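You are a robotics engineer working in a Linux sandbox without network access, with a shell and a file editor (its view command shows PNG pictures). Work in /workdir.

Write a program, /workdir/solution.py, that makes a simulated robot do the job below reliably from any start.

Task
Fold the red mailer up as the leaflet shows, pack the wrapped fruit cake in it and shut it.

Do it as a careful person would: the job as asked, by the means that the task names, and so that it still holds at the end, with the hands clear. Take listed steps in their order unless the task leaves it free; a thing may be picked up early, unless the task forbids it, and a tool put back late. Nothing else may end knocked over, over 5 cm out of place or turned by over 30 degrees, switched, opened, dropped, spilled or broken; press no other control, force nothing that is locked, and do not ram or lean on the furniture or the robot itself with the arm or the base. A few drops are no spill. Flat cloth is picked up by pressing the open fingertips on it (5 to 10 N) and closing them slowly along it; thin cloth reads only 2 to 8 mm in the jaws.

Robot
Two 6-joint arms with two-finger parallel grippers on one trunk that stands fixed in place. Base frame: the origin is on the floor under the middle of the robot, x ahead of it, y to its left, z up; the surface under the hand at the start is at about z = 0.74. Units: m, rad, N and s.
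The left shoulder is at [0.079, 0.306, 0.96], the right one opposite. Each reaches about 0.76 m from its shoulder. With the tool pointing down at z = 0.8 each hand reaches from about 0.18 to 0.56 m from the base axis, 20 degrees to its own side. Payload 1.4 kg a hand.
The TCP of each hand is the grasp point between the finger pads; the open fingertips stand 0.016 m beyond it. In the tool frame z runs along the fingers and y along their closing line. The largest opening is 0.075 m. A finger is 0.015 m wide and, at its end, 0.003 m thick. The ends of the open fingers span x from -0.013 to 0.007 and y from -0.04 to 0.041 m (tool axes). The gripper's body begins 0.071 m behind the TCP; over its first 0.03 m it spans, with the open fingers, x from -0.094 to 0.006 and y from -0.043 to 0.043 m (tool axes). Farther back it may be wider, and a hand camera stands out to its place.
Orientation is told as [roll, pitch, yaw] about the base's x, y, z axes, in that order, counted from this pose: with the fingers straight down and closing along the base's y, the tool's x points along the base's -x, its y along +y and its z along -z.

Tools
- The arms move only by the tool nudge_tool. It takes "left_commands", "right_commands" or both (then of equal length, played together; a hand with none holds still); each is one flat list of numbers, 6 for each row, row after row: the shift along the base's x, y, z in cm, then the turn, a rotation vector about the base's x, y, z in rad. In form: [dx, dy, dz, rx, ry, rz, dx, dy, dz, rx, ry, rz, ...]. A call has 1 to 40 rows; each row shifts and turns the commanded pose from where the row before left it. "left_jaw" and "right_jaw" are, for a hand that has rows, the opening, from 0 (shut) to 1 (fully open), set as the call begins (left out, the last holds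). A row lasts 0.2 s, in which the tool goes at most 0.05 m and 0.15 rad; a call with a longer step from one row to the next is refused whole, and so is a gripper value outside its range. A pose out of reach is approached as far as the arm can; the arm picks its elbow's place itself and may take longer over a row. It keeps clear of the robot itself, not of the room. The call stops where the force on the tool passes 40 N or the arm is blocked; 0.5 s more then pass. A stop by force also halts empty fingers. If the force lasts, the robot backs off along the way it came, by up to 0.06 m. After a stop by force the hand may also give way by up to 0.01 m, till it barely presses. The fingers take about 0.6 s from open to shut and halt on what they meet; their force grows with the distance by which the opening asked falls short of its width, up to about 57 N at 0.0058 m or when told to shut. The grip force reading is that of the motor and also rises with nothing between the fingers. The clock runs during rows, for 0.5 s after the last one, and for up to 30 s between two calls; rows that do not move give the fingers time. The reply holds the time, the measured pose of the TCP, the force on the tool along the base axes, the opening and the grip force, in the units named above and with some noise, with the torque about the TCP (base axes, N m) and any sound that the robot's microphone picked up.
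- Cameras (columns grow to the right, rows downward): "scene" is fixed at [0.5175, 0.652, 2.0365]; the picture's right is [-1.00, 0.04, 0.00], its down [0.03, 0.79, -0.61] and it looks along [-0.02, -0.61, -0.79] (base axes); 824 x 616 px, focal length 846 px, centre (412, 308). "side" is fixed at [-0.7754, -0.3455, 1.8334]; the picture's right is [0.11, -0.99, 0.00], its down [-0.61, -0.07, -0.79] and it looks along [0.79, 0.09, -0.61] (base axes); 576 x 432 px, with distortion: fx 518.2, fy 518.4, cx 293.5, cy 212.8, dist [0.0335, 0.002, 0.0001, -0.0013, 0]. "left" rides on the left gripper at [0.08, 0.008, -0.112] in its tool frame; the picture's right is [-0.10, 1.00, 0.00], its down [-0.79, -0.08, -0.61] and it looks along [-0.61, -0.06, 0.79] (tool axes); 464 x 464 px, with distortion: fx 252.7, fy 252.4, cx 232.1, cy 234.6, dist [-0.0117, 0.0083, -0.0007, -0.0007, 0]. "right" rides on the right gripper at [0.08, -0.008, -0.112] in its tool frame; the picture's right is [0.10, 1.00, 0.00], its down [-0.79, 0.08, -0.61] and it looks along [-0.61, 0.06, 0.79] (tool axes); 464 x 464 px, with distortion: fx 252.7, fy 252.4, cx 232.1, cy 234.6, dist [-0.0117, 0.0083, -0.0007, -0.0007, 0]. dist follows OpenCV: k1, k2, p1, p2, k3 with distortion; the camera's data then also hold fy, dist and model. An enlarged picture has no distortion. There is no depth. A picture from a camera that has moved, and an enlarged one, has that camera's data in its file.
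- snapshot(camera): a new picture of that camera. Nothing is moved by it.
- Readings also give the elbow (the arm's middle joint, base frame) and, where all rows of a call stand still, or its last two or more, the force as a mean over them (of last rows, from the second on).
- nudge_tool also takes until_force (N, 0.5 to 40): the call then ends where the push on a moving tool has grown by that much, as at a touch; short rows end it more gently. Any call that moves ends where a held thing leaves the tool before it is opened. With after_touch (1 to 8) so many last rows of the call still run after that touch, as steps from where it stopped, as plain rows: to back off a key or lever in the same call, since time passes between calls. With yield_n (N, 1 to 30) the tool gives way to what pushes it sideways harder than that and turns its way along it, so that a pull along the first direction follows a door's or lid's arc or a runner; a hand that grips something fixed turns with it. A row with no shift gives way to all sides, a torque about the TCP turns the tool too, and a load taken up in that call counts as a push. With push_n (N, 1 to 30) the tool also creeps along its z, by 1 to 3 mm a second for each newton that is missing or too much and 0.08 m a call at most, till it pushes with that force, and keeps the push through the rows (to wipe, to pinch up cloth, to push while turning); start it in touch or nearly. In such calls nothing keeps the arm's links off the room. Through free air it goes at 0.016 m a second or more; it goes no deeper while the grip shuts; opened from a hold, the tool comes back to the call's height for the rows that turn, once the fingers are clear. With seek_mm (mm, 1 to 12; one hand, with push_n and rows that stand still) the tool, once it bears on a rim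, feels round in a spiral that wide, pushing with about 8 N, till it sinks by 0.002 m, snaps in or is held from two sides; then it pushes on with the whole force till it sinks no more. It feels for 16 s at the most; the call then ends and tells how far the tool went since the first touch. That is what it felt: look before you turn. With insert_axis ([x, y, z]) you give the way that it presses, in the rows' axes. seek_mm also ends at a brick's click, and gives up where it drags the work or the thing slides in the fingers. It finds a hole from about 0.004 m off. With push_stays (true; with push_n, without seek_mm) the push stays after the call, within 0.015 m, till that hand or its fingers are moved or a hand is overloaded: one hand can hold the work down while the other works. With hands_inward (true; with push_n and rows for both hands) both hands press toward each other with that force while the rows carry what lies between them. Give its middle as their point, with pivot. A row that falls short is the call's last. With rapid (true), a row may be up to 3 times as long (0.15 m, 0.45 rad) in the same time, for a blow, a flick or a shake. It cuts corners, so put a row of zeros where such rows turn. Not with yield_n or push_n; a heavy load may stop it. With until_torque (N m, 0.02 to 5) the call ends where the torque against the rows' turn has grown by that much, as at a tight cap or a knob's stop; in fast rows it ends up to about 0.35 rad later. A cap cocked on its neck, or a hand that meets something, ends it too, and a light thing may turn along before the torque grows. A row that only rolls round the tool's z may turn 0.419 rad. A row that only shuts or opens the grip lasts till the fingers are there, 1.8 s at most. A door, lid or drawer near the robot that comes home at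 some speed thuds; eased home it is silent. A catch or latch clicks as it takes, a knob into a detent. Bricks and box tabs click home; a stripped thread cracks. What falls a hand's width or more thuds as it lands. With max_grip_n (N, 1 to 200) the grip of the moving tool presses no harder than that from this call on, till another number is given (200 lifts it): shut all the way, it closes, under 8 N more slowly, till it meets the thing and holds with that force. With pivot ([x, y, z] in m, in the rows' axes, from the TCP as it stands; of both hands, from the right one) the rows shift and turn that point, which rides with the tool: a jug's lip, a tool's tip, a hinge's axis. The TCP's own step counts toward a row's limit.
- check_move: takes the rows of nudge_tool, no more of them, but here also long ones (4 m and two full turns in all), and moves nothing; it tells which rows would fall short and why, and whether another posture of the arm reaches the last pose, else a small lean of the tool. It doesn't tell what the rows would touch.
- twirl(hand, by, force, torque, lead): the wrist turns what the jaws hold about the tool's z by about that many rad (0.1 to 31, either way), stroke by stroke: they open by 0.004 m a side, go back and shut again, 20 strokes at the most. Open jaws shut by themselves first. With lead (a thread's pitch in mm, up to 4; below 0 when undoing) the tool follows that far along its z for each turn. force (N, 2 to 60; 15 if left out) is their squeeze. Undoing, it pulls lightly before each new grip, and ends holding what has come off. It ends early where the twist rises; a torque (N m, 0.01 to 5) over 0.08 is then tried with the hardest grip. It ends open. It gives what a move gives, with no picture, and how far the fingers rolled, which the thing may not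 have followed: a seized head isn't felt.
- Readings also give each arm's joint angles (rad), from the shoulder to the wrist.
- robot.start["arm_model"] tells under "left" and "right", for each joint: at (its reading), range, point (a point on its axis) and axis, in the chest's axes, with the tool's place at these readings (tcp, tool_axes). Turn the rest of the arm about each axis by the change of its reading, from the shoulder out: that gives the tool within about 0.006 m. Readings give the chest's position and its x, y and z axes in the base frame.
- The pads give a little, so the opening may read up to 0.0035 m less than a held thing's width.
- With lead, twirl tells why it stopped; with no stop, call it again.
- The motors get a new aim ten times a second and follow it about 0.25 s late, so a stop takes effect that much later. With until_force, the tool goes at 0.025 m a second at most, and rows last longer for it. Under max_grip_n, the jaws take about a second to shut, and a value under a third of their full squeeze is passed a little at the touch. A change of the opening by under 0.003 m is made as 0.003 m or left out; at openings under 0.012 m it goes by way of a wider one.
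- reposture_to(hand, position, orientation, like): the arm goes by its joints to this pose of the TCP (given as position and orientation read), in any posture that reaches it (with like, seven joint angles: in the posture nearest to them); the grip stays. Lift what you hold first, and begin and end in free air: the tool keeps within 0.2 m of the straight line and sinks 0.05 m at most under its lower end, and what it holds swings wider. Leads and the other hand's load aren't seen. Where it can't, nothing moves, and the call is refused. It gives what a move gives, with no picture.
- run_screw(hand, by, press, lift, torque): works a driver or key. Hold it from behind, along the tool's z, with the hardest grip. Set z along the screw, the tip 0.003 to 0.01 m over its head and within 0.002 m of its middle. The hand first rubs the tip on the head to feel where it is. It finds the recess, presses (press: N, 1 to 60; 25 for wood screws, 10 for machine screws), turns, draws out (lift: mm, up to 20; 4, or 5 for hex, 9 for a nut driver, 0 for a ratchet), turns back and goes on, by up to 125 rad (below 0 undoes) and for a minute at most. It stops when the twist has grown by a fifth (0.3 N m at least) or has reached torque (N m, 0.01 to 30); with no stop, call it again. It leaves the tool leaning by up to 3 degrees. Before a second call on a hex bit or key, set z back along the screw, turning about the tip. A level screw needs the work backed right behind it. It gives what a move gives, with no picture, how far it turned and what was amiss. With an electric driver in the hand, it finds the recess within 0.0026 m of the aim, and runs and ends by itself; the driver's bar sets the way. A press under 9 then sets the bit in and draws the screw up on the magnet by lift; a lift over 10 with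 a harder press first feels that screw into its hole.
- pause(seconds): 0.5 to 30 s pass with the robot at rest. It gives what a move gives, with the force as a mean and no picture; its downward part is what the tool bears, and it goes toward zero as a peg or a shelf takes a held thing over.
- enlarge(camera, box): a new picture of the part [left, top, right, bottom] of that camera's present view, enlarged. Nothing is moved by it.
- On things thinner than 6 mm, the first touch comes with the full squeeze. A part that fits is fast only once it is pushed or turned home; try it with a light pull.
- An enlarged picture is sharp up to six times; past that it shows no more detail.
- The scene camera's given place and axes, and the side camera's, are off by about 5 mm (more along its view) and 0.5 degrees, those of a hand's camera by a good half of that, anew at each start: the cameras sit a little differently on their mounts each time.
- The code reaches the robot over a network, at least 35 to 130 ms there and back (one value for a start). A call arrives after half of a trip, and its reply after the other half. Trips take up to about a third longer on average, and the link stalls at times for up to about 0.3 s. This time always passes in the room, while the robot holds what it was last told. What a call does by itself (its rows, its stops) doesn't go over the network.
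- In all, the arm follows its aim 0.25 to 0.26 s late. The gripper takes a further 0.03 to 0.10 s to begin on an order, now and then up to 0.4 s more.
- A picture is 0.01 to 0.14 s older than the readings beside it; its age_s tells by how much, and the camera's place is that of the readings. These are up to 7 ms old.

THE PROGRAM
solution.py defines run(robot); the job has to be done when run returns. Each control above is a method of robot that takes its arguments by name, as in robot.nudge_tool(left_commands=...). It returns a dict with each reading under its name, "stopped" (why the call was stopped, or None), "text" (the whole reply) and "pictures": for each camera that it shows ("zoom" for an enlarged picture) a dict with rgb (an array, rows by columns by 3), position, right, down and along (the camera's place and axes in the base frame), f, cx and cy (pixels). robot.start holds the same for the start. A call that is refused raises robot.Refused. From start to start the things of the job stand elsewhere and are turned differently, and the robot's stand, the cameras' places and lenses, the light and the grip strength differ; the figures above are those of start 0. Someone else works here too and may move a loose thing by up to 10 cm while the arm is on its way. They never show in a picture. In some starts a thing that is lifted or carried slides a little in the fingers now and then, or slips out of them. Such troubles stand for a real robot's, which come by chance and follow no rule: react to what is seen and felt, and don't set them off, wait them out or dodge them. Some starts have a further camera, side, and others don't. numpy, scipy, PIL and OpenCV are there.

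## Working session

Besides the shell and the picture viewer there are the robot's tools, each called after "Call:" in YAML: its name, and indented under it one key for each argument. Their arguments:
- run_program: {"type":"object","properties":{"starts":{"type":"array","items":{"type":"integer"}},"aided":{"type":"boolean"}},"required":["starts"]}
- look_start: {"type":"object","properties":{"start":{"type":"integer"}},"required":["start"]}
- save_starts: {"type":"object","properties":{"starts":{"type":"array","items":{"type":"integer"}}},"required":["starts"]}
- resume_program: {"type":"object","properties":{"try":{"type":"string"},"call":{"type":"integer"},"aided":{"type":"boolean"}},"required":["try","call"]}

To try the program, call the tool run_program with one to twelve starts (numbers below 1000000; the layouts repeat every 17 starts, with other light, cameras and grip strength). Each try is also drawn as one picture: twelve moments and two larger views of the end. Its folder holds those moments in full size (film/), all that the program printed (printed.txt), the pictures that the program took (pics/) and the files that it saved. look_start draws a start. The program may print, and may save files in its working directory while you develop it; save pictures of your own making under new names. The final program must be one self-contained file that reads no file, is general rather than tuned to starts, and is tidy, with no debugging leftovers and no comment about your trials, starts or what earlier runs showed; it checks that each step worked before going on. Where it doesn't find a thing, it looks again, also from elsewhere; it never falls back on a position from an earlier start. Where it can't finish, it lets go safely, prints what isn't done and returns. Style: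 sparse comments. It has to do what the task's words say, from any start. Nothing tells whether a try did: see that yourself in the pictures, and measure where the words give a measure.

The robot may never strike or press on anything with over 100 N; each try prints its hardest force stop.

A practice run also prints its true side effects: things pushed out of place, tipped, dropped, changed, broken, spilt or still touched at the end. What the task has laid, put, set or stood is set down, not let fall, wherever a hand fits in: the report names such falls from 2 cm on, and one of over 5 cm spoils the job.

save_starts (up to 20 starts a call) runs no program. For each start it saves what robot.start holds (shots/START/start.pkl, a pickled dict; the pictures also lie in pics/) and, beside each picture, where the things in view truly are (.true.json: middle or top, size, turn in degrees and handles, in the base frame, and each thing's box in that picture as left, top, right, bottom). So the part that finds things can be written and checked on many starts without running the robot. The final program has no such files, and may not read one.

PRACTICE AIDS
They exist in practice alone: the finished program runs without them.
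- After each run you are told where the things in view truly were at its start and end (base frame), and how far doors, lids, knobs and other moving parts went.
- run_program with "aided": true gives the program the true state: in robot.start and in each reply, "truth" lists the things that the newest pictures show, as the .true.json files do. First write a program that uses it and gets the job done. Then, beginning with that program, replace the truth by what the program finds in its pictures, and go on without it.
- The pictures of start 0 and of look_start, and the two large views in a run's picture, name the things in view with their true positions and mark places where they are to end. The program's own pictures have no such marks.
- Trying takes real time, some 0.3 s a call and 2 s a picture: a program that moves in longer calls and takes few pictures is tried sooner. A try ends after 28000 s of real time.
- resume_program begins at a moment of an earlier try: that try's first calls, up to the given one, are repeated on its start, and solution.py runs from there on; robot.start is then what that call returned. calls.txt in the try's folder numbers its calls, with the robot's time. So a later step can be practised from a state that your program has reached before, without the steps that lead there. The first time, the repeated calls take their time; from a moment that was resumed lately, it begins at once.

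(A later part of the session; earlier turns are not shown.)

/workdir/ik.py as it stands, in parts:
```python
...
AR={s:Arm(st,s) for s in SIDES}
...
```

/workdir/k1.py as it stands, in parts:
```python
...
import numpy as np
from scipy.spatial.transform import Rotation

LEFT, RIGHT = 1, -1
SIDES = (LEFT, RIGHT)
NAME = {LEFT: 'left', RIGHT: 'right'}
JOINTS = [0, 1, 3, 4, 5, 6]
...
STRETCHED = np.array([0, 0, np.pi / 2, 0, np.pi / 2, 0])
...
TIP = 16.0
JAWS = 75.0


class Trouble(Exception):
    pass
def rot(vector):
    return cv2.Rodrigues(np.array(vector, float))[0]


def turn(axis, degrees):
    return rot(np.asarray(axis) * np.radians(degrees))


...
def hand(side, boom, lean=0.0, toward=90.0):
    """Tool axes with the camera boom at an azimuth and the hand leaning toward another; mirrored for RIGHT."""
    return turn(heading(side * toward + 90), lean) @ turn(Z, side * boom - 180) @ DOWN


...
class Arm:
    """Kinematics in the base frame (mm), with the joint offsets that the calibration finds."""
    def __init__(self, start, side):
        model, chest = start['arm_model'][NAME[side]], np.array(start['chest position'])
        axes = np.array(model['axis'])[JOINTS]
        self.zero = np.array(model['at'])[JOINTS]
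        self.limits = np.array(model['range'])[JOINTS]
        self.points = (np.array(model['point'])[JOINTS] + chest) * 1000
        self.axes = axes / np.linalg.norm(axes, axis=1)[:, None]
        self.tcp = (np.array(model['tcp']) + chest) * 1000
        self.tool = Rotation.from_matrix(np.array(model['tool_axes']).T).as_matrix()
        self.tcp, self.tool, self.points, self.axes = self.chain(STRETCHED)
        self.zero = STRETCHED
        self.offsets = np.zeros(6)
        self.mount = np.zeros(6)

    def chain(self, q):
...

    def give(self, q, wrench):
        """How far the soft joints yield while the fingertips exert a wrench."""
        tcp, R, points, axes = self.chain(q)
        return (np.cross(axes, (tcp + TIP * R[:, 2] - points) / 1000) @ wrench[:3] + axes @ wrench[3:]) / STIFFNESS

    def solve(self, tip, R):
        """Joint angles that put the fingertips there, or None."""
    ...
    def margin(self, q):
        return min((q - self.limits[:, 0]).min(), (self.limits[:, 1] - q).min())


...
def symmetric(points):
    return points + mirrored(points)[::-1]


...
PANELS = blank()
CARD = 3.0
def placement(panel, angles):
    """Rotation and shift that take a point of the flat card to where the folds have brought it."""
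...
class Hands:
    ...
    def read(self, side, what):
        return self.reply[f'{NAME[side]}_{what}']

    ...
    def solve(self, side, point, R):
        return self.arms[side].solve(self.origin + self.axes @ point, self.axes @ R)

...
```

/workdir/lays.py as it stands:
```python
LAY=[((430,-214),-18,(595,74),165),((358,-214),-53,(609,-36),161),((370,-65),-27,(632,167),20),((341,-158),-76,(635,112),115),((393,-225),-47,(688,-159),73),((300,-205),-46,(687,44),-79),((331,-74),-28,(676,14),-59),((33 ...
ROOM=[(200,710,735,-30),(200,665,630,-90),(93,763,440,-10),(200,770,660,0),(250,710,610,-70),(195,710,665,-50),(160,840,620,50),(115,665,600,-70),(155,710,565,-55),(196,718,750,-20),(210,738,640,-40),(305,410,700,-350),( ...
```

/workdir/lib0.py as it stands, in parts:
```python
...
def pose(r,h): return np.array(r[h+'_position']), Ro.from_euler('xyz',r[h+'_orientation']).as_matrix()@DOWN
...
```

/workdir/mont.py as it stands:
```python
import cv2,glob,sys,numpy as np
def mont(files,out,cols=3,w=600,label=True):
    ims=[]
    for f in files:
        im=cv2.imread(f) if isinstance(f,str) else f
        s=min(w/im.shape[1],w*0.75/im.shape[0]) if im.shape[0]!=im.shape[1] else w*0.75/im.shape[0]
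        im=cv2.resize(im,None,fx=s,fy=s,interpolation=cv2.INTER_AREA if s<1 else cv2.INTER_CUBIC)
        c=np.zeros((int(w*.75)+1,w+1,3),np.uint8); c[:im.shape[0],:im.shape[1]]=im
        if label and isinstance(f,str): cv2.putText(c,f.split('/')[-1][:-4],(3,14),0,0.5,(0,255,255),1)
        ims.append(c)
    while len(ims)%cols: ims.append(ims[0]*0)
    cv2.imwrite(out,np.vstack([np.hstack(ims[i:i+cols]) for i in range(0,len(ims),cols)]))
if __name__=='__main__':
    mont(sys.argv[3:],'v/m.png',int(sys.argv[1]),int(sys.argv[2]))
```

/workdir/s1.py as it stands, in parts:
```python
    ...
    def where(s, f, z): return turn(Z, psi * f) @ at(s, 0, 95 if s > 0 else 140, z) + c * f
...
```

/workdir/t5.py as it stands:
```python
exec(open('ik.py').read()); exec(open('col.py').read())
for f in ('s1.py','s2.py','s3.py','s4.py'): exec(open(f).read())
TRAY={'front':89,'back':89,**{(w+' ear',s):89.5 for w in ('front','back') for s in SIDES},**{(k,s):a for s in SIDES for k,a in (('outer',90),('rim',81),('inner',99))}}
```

```bash
cd /workdir
cat > p1.py <<'E'


def spaced(outline, step=7.0):
    corners = np.array(outline, float)
    return np.vstack([np.linspace(a, b, int(np.linalg.norm(b - a) / step) + 1, endpoint=False)
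                      for a, b in zip(corners, np.roll(corners, -1, 0))])


def level(points, height):
    return np.c_[points, np.full(len(points), height)]


FACES = {name: [level(spaced(panel[3]), z) for z in (0, CARD / 2, CARD)] for name, panel in PANELS.items()}


def mailer_faces(angles):
    faces = []
    for name, layers in FACES.items():
        R, t = placement(name, angles)
        faces += [layer @ R.T + t for layer in layers]
    return faces


def cake_slice(height, inset):
    x, y, corner = 75 - inset, 27.5 - inset, 4
    return level(spaced(symmetric([(-x, y - corner), (corner - x, y), (x - corner, y), (x, y - corner)]), 4), height)


CAKE = [cake_slice(*layer) for layer in ((1, 3), (5, 0), (12, 0), (19, 0), (26, 0), (33, 0), (37.5, 4))]


def laid(points, pose):
    """Points of a thing that lies on the table at (x, y, yaw), in the base frame."""
    return points @ turn(Z, pose[2]).T + (pose[0], pose[1], TABLE)


def sample(image, pixels):
    """Bilinear lookup; NaN outside the picture."""
    return ndimage.map_coordinates(image, [pixels[..., 1], pixels[..., 0]], order=1, cval=np.nan)


class View:
    """A hand camera's picture, sorted by colour at twice its size."""

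    def __init__(self, picture, arm, joints, opening):
        self.arm, self.joints = arm, joints
        self.focal = 2 * np.array([picture['f'], picture.get('fy', picture['f'])])
        self.centre = 2 * np.array([picture['cx'], picture['cy']]) + SHIFT
        self.lens = picture.get('dist', [0] * 5)
        self.rgb = cv2.resize(cv2.GaussianBlur(picture['rgb'].astype(np.float32), (0, 0), 0.6), None, fx=2, fy=2)
        self.place()
        r, g, b = cv2.split(self.rgb / (self.rgb.sum(2, keepdims=True) + 20))
        self.own = self.gripper(opening)
        dark = (self.rgb.max(2) < 90) & (np.abs(r - b) < 0.09) & (r > b - 0.01) & (g < r + 0.02)
        self.hidden = self.own | (cv2.dilate(cv2.erode(dark.astype(np.uint8), None, iterations=3), None, iterations=6) > 0)
        self.green = (g - r > 0.07) & (g - b > 0.05)
        self.cream = (g - b > 0.045) & (r - g < 0.9 * (g - b)) & (r > g) & (r - b < 0.26)
        self.masks = {'mailer': r - 2 * g + b > 0.2, 'cake': self.green | self.cream}
        self.fields = {}

    def place(self):
        self.position, self.axes = self.arm.camera(self.joints)

    def project(self, points):
        local = (points - self.position) @ self.axes
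        x, y = np.moveaxis(np.clip(local[..., :2] / np.maximum(local[..., 2:], 5), -2, 2), -1, 0)
        k1, k2, p1, p2, _ = self.lens
        square = x * x + y * y
        gain = 1 + k1 * square + k2 * square ** 2 + 2 * (p1 * y + p2 * x)
        return np.stack([x * gain + p2 * square, y * gain + p1 * square], -1) * self.focal + self.centre

    def draw(self, outlines):
        mask = np.zeros(self.rgb.shape[:2], np.uint8)
        for pixels in outlines:
            cv2.fillPoly(mask, [np.int32(pixels * 16)], 1, shift=4)
        return mask

    def gripper(self, opening):
        tcp, R = self.arm.chain(self.joints + self.arm.offsets)[:2]
        finger = np.array([(6, 0, 16), (6, 3, 16), (-6, 3, 16), (-6, 0, 16), (6, 0, -62), (6, 32, -62), (-50, 32, -45), (-95, 0, -47)])
        body = np.array([(x, y, z) for x in (-94, 10) for y in (-72, 72) for z in (-58, -125)])
        parts = [(finger + (0, opening / 2, 0)) * (1, s, 1) for s in SIDES] + [body]
        hulls = [cv2.convexHull(np.float32(self.project(tcp + part @ R.T)))[:, 0] for part in parts]
        return cv2.dilate(self.draw(hulls), None, iterations=16) > 0

    def distance(self, thing):
        """Signed distance to the thing's edge in the picture, NaN where a gripper hides it."""
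        if thing not in self.fields:
            inside = cv2.morphologyEx(self.masks[thing].astype(np.uint8), cv2.MORPH_CLOSE, np.ones((7, 7)))
            inside = cv2.morphologyEx(inside, cv2.MORPH_OPEN, np.ones((3, 3))) > 0
            away = [cv2.distanceTransform(np.uint8(~part | self.hidden), cv2.DIST_L2, 5) for part in (inside, ~inside)]
            field = np.clip(np.where(inside, 0.5 - away[1], away[0] - 0.5), -200, 200)
            self.fields[thing] = np.where(self.hidden, np.nan, cv2.GaussianBlur(field, (0, 0), 1))
        return self.fields[thing]

    def contour(self, faces):
        """Which points of the faces lie on their common silhouette."""
        outlines = [self.project(face) for face in faces]
        filled = cv2.morphologyEx(self.draw(outlines), cv2.MORPH_CLOSE, np.ones((7, 7)))
        return sample(cv2.erode(filled, None).astype(np.float32), np.vstack(outlines)) < 0.6

    def mismatch(self, thing, faces):
        """Pixels where the picture and the faces clearly disagree, and pixels where both show the thing."""
        field, drawn = self.distance(thing), self.draw([self.project(face) for face in faces])
        near, core = cv2.dilate(drawn, None, iterations=40) > 0, cv2.erode(drawn, None, iterations=6) > 0
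        extra = near & (cv2.dilate(drawn, None, iterations=6) == 0) & (field < -3)
        return extra.sum() + (core & (field > 5)).sum(), (core & (field < 0)).sum()


def fit(views, thing, shape, guess, spread, scales=(24, 16, 10, 6, 4, 3, 2, 1.5, 1.5)):
    """Moves a shape's parameters until its silhouettes lie on the thing's edges; also tells how many points do."""
    x, spread = np.array(guess, float), np.array(spread, float)
    for scale in scales:
        faces = shape(x)
        rims = [view.contour(faces) for view in views]

        def errors(values):
            points = np.vstack(shape(values))
            return np.concatenate([sample(v.distance(thing), v.project(points[rim])) for v, rim in zip(views, rims)])

        for _ in range(2):
            error = errors(x)
            slopes = np.array([(errors(x + 0.02 * step) - error) / 0.02 for step in np.diag(spread)]).T
            seen = np.isfinite(slopes).all(1)
            error, slopes = error[seen], slopes[seen]
            weighted = slopes.T / (scale ** 2 + error ** 2) / 8
            x -= spread * np.linalg.solve(weighted @ slopes + np.eye(len(x)), weighted @ error + (x - guess) / spread)
    return x, int((np.abs(error) < 3).sum()), len(error)
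E
python3 - <<'E'
s=open('/workdir/k1.py').read()
s=s.replace("from scipy.spatial.transform import Rotation\n","from scipy import ndimage\nfrom scipy.optimize import least_squares\nfrom scipy.spatial.transform import Rotation\n")
s=s.replace("JAWS = 75.0\n","JAWS = 75.0\nTABLE = 740.0\nSHIFT = 0.5\n")
s=s.replace("""        self.tcp, self.tool, self.points, self.axes = self.chain(STRETCHED)
""","""        picture = start['pictures'][NAME[side]]
        self.eye = self.tool.T @ (np.array(picture['position']) * 1000 - self.tcp)
        self.gaze = Rotation.from_matrix(self.tool.T @ np.array([picture[k] for k in ('right', 'down', 'along')]).T).as_matrix()
        self.tcp, self.tool, self.points, self.axes = self.chain(STRETCHED)
""")
s=s.replace("""    def give(self""","""    def camera(self, q):
        tcp, R = self.chain(q + self.offsets)[:2]
        return tcp + R @ (self.eye + self.mount[:3]), R @ rot(self.mount[3:]) @ self.gaze

    def give(self""")
open('/workdir/k1.py','w').write(s)
E
cat > t7.py <<'E'
import pickle,time
exec(open('k1.py').read()); exec(open('p1.py').read())
from mont import mont; from lays import *
def show(v,faces,thing='mailer'):
    im=np.clip(v.rgb[...,::-1],0,255).astype('u1').copy(); im[v.hidden]=im[v.hidden]*0.6+(90,0,0)
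    if faces is not None:
        for p in v.project(np.vstack(faces)[v.contour(faces)]): cv2.circle(im,(int(p[0]),int(p[1])),2,(0,255,0),-1)
    return im
def floating(faces,pose):
    def shape(x):
        R=turn(Z,pose[2])@rot(np.radians(x[3:])); return [f@R.T+np.r_[pose[:2],TABLE]+x[:3] for f in faces]
    return shape
if __name__=='__main__':
    FL=mailer_faces({}); ims=[]
    for i in range(17):
        st=pickle.load(open(f'shots/{i}/start.pkl','rb')); A=Arm(st,RIGHT)
        v=View(st['pictures']['right'],A,np.array(st['right_joint angles'])[JOINTS],75); pose=(*LAY[i][0],LAY[i][1])
        t=time.time(); x,n,m=fit([v],'mailer',floating(FL,pose),np.zeros(6),[25,25,15,4,4,4])
        print(i,A.eye.round(1),x.round(1),n,m,v.mismatch('mailer',floating(FL,pose)(x)),round(time.time()-t,1)); ims.append(show(v,floating(FL,pose)(x)))
    cv2.imwrite('v/m.png',cv2.resize(np.vstack([np.hstack(ims[k:k+4]) for k in (0,4,8,12)]),None,fx=.45,fy=.45,interpolation=cv2.INTER_AREA))
E
python3 t7.py
```

```text
0 [  80.3   -7.  -111.8] [-13.7  11.4  -1.3   1.2   2.9   1.8] 333 333 (np.int64(0), np.int64(139102)) 0.1
1 [  79.3   -8.4 -111.9] [-25.9   7.9   0.4  -3.2   3.4   1.8] 354 355 (np.int64(0), np.int64(182278)) 0.1
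2 [  80.9   -8.2 -112.3] [ 2.8 14.2  1.4  2.4  0.2 -1.1] 359 371 (np.int64(0), np.int64(181717)) 0.1
3 [  79.5   -8.4 -112.3] [-18.4 -11.3  -3.   -5.8  -0.5   2. ] 235 237 (np.int64(0), np.int64(280148)) 0.1
4 [  79.3   -7.  -112.4] [ 1.8  3.4 -0.2 -0.4  0.6 -0.5] 292 295 (np.int64(0), np.int64(224937)) 0.1
5 [  79.2   -8.2 -112.1] [-20.8 -18.7  -4.7  -4.6   0.4   4.7] 351 351 (np.int64(0), np.int64(191776)) 0.1
6 [  79.3   -8.5 -112.2] [ 3.6 -1.7 -1.5 -0.4 -1.3 -0.9] 252 257 (np.int64(0), np.int64(263429)) 0.1
7 [  79.4   -7.  -112.1] [-5.8 -6.9  3.4 -0.5 -1.7  2.8] 306 323 (np.int64(0), np.int64(206319)) 0.1
8 [  80.4   -7.5 -111.9] [-3.3  4.3  1.7 -0.3  0.4 -0.3] 376 377 (np.int64(0), np.int64(191621)) 0.1
9 [  80.6   -7.4 -112. ] [ 6.  -0.8  0.8 -0.4 -1.6  1.4] 422 426 (np.int64(0), np.int64(162174)) 0.1
10 [  79.2   -8.  -111.7] [ 8.5 10.7  6.3  2.6 -0.5 -2. ] 340 346 (np.int64(0), np.int64(161946)) 0.1
11 [  79.8   -7.  -112.1] [-1.1  6.4  1.9  1.5  1.9 -1. ] 301 324 (np.int64(0), np.int64(155653)) 0.1
12 [  79.9   -7.3 -112.2] [ 1.8 -0.9  1.8 -0.5  0.1 -1.6] 274 280 (np.int64(0), np.int64(213698)) 0.1
13 [  79.2   -7.3 -112.4] [-5.3 16.6  3.  -4.2  3.6 -1.5] 121 121 (np.int64(0), np.int64(53405)) 0.1
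14 [  79.7   -6.8 -112.2] [ 11.4 -18.6 -20.4  -2.   -2.6  -0.8] 166 167 (np.int64(0), np.int64(58309)) 0.1
15 [  79.2   -8.3 -111.9] [-32.    6.1 -12.6  -2.5   0.9   3. ] 131 136 (np.int64(0), np.int64(60341)) 0.1
16 [  80.8   -7.  -112. ] [-9.  -2.5 -2.  -1.4  2.6 -2.9] 328 328 (np.int64(0), np.int64(222955)) 0.1
```

View /workdir/v/m.png

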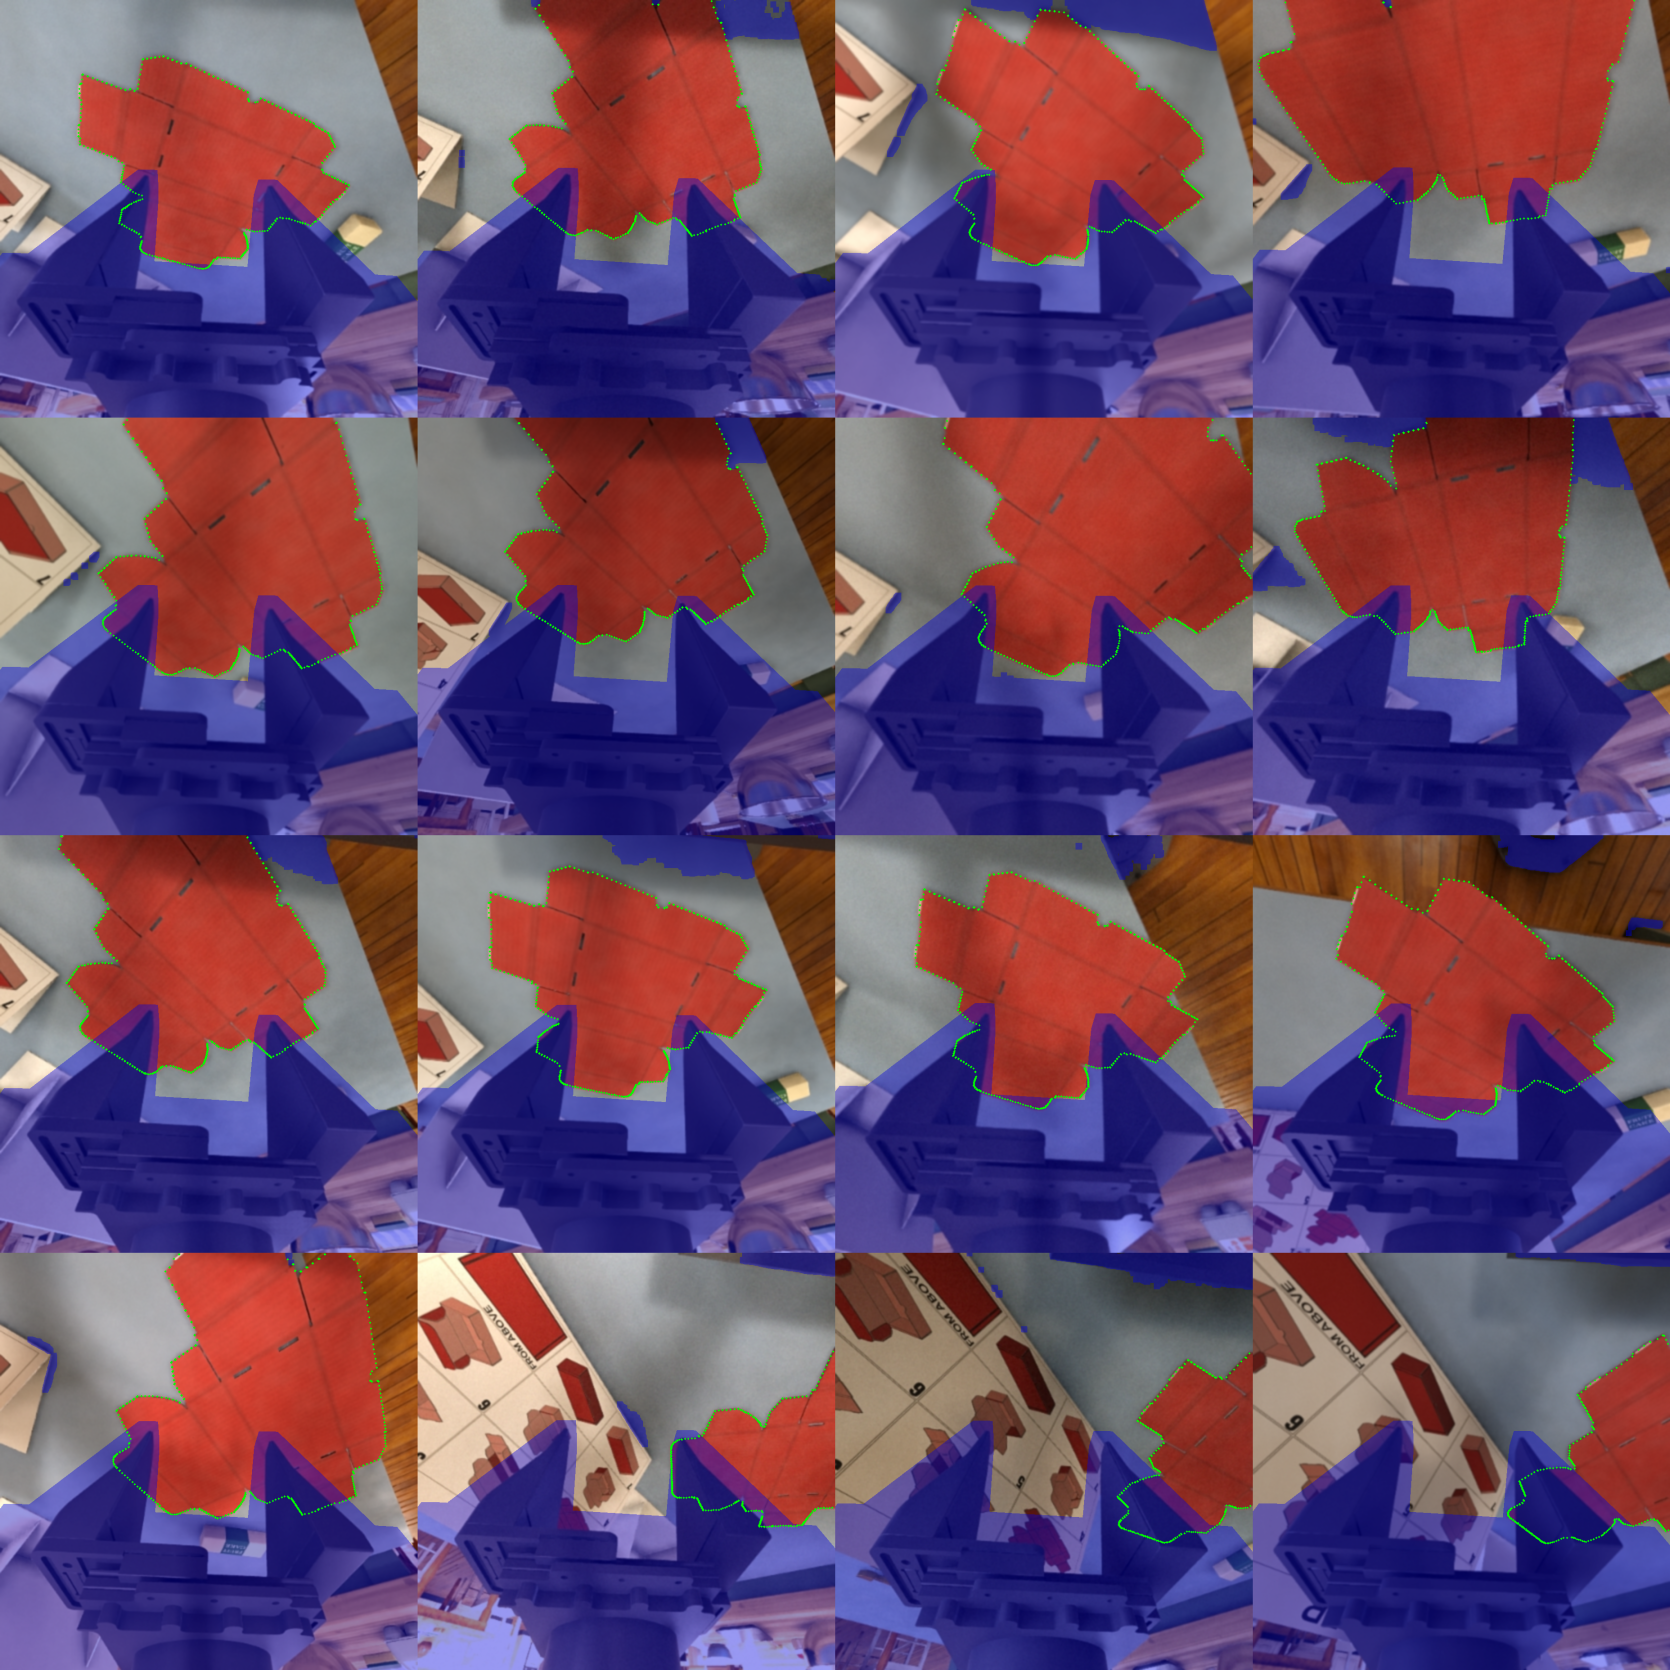

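```bash
cd /workdir
cat > t8.py <<'E'
exec(open('t5.py').read()); exec(open('p1.py').read()); from lays import *
import sys
def cover(side,p,R):
    q=AR[side].solve(np.r_[0,0,740]+p,R)
    if q is None: print('unreachable',side,p); return None
    return View(st['pictures'][NAME[side]],AR[side],q,0),round(np.degrees(AR[side].margin(q)))
G=np.stack(np.meshgrid(np.arange(950,50,-5),np.arange(650,-700,-5),indexing='ij'),-1); G3=np.dstack([G,G[...,0]*0+740])
SURVEY={RIGHT:[((300,-170,290),(180,8,180)),((400,-220,290),(170,35,170)),((380,-170,290),(105,25,110)),((300,-120,290),(215,25,215))],
 LEFT:[((300,110,290),(180,8,180)),((420,150,290),(165,35,165)),((370,110,290),(105,25,110)),((380,300,290),(195,25,195))]}
ims=[]
for s in SIDES:
    for p,h in SURVEY[s]:
        v,m=cover(s,np.array(p,float),hand(s,*h)); vis=sample(v.own.astype('f4'),v.project(G3))<.5
        im=np.dstack([vis*120]*3).astype('u1'); fr=[]
        for b,psi,c,yaw in LAY:
            P=laid(np.vstack([f for f in mailer_faces({})]),(*b,psi)); fr.append((sample(v.own.astype('f4'),v.project(P))<.5).mean())
            cv2.circle(im,((650-c[1])//5,(950-c[0])//5),2,(0,255,0),-1); cv2.circle(im,((650-b[1])//5,(950-b[0])//5),2,(0,0,255),-1)
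        for i,(ue,vc,lu,lv) in enumerate(ROOM):
            if i!=11:
                for u,w,col in ((ue,vc,(255,255,0)),(lu,lv,(255,0,255))): cv2.circle(im,(int(650-(w-u)/1.414)//5,int(950-(u+w)/1.414)//5),2,col,-1)
        print(s,p,h,m,v.position.round(),'blank seen %.2f %.2f'%(min(fr),np.median(fr))); ims.append(im)
cv2.imwrite('v/m.png',np.vstack([np.hstack(ims[:4]),np.hstack(ims[4:])]))
E
python3 t8.py
```

```text
Traceback (most recent call last):
  File "/workdir/t8.py", line 13, in <module>
    v,m=cover(s,np.array(p,float),hand(s,*h)); vis=sample(v.own.astype('f4'),v.project(G3))<.5
        ~~~~~^^^^^^^^^^^^^^^^^^^^^^^^^^^^^^^^
  File "/workdir/t8.py", line 6, in cover
    return View(st['pictures'][NAME[side]],AR[side],q,0),round(np.degrees(AR[side].margin(q)))
                ~~^^^^^^^^^^^^
TypeError: 'function' object is not subscriptable
```

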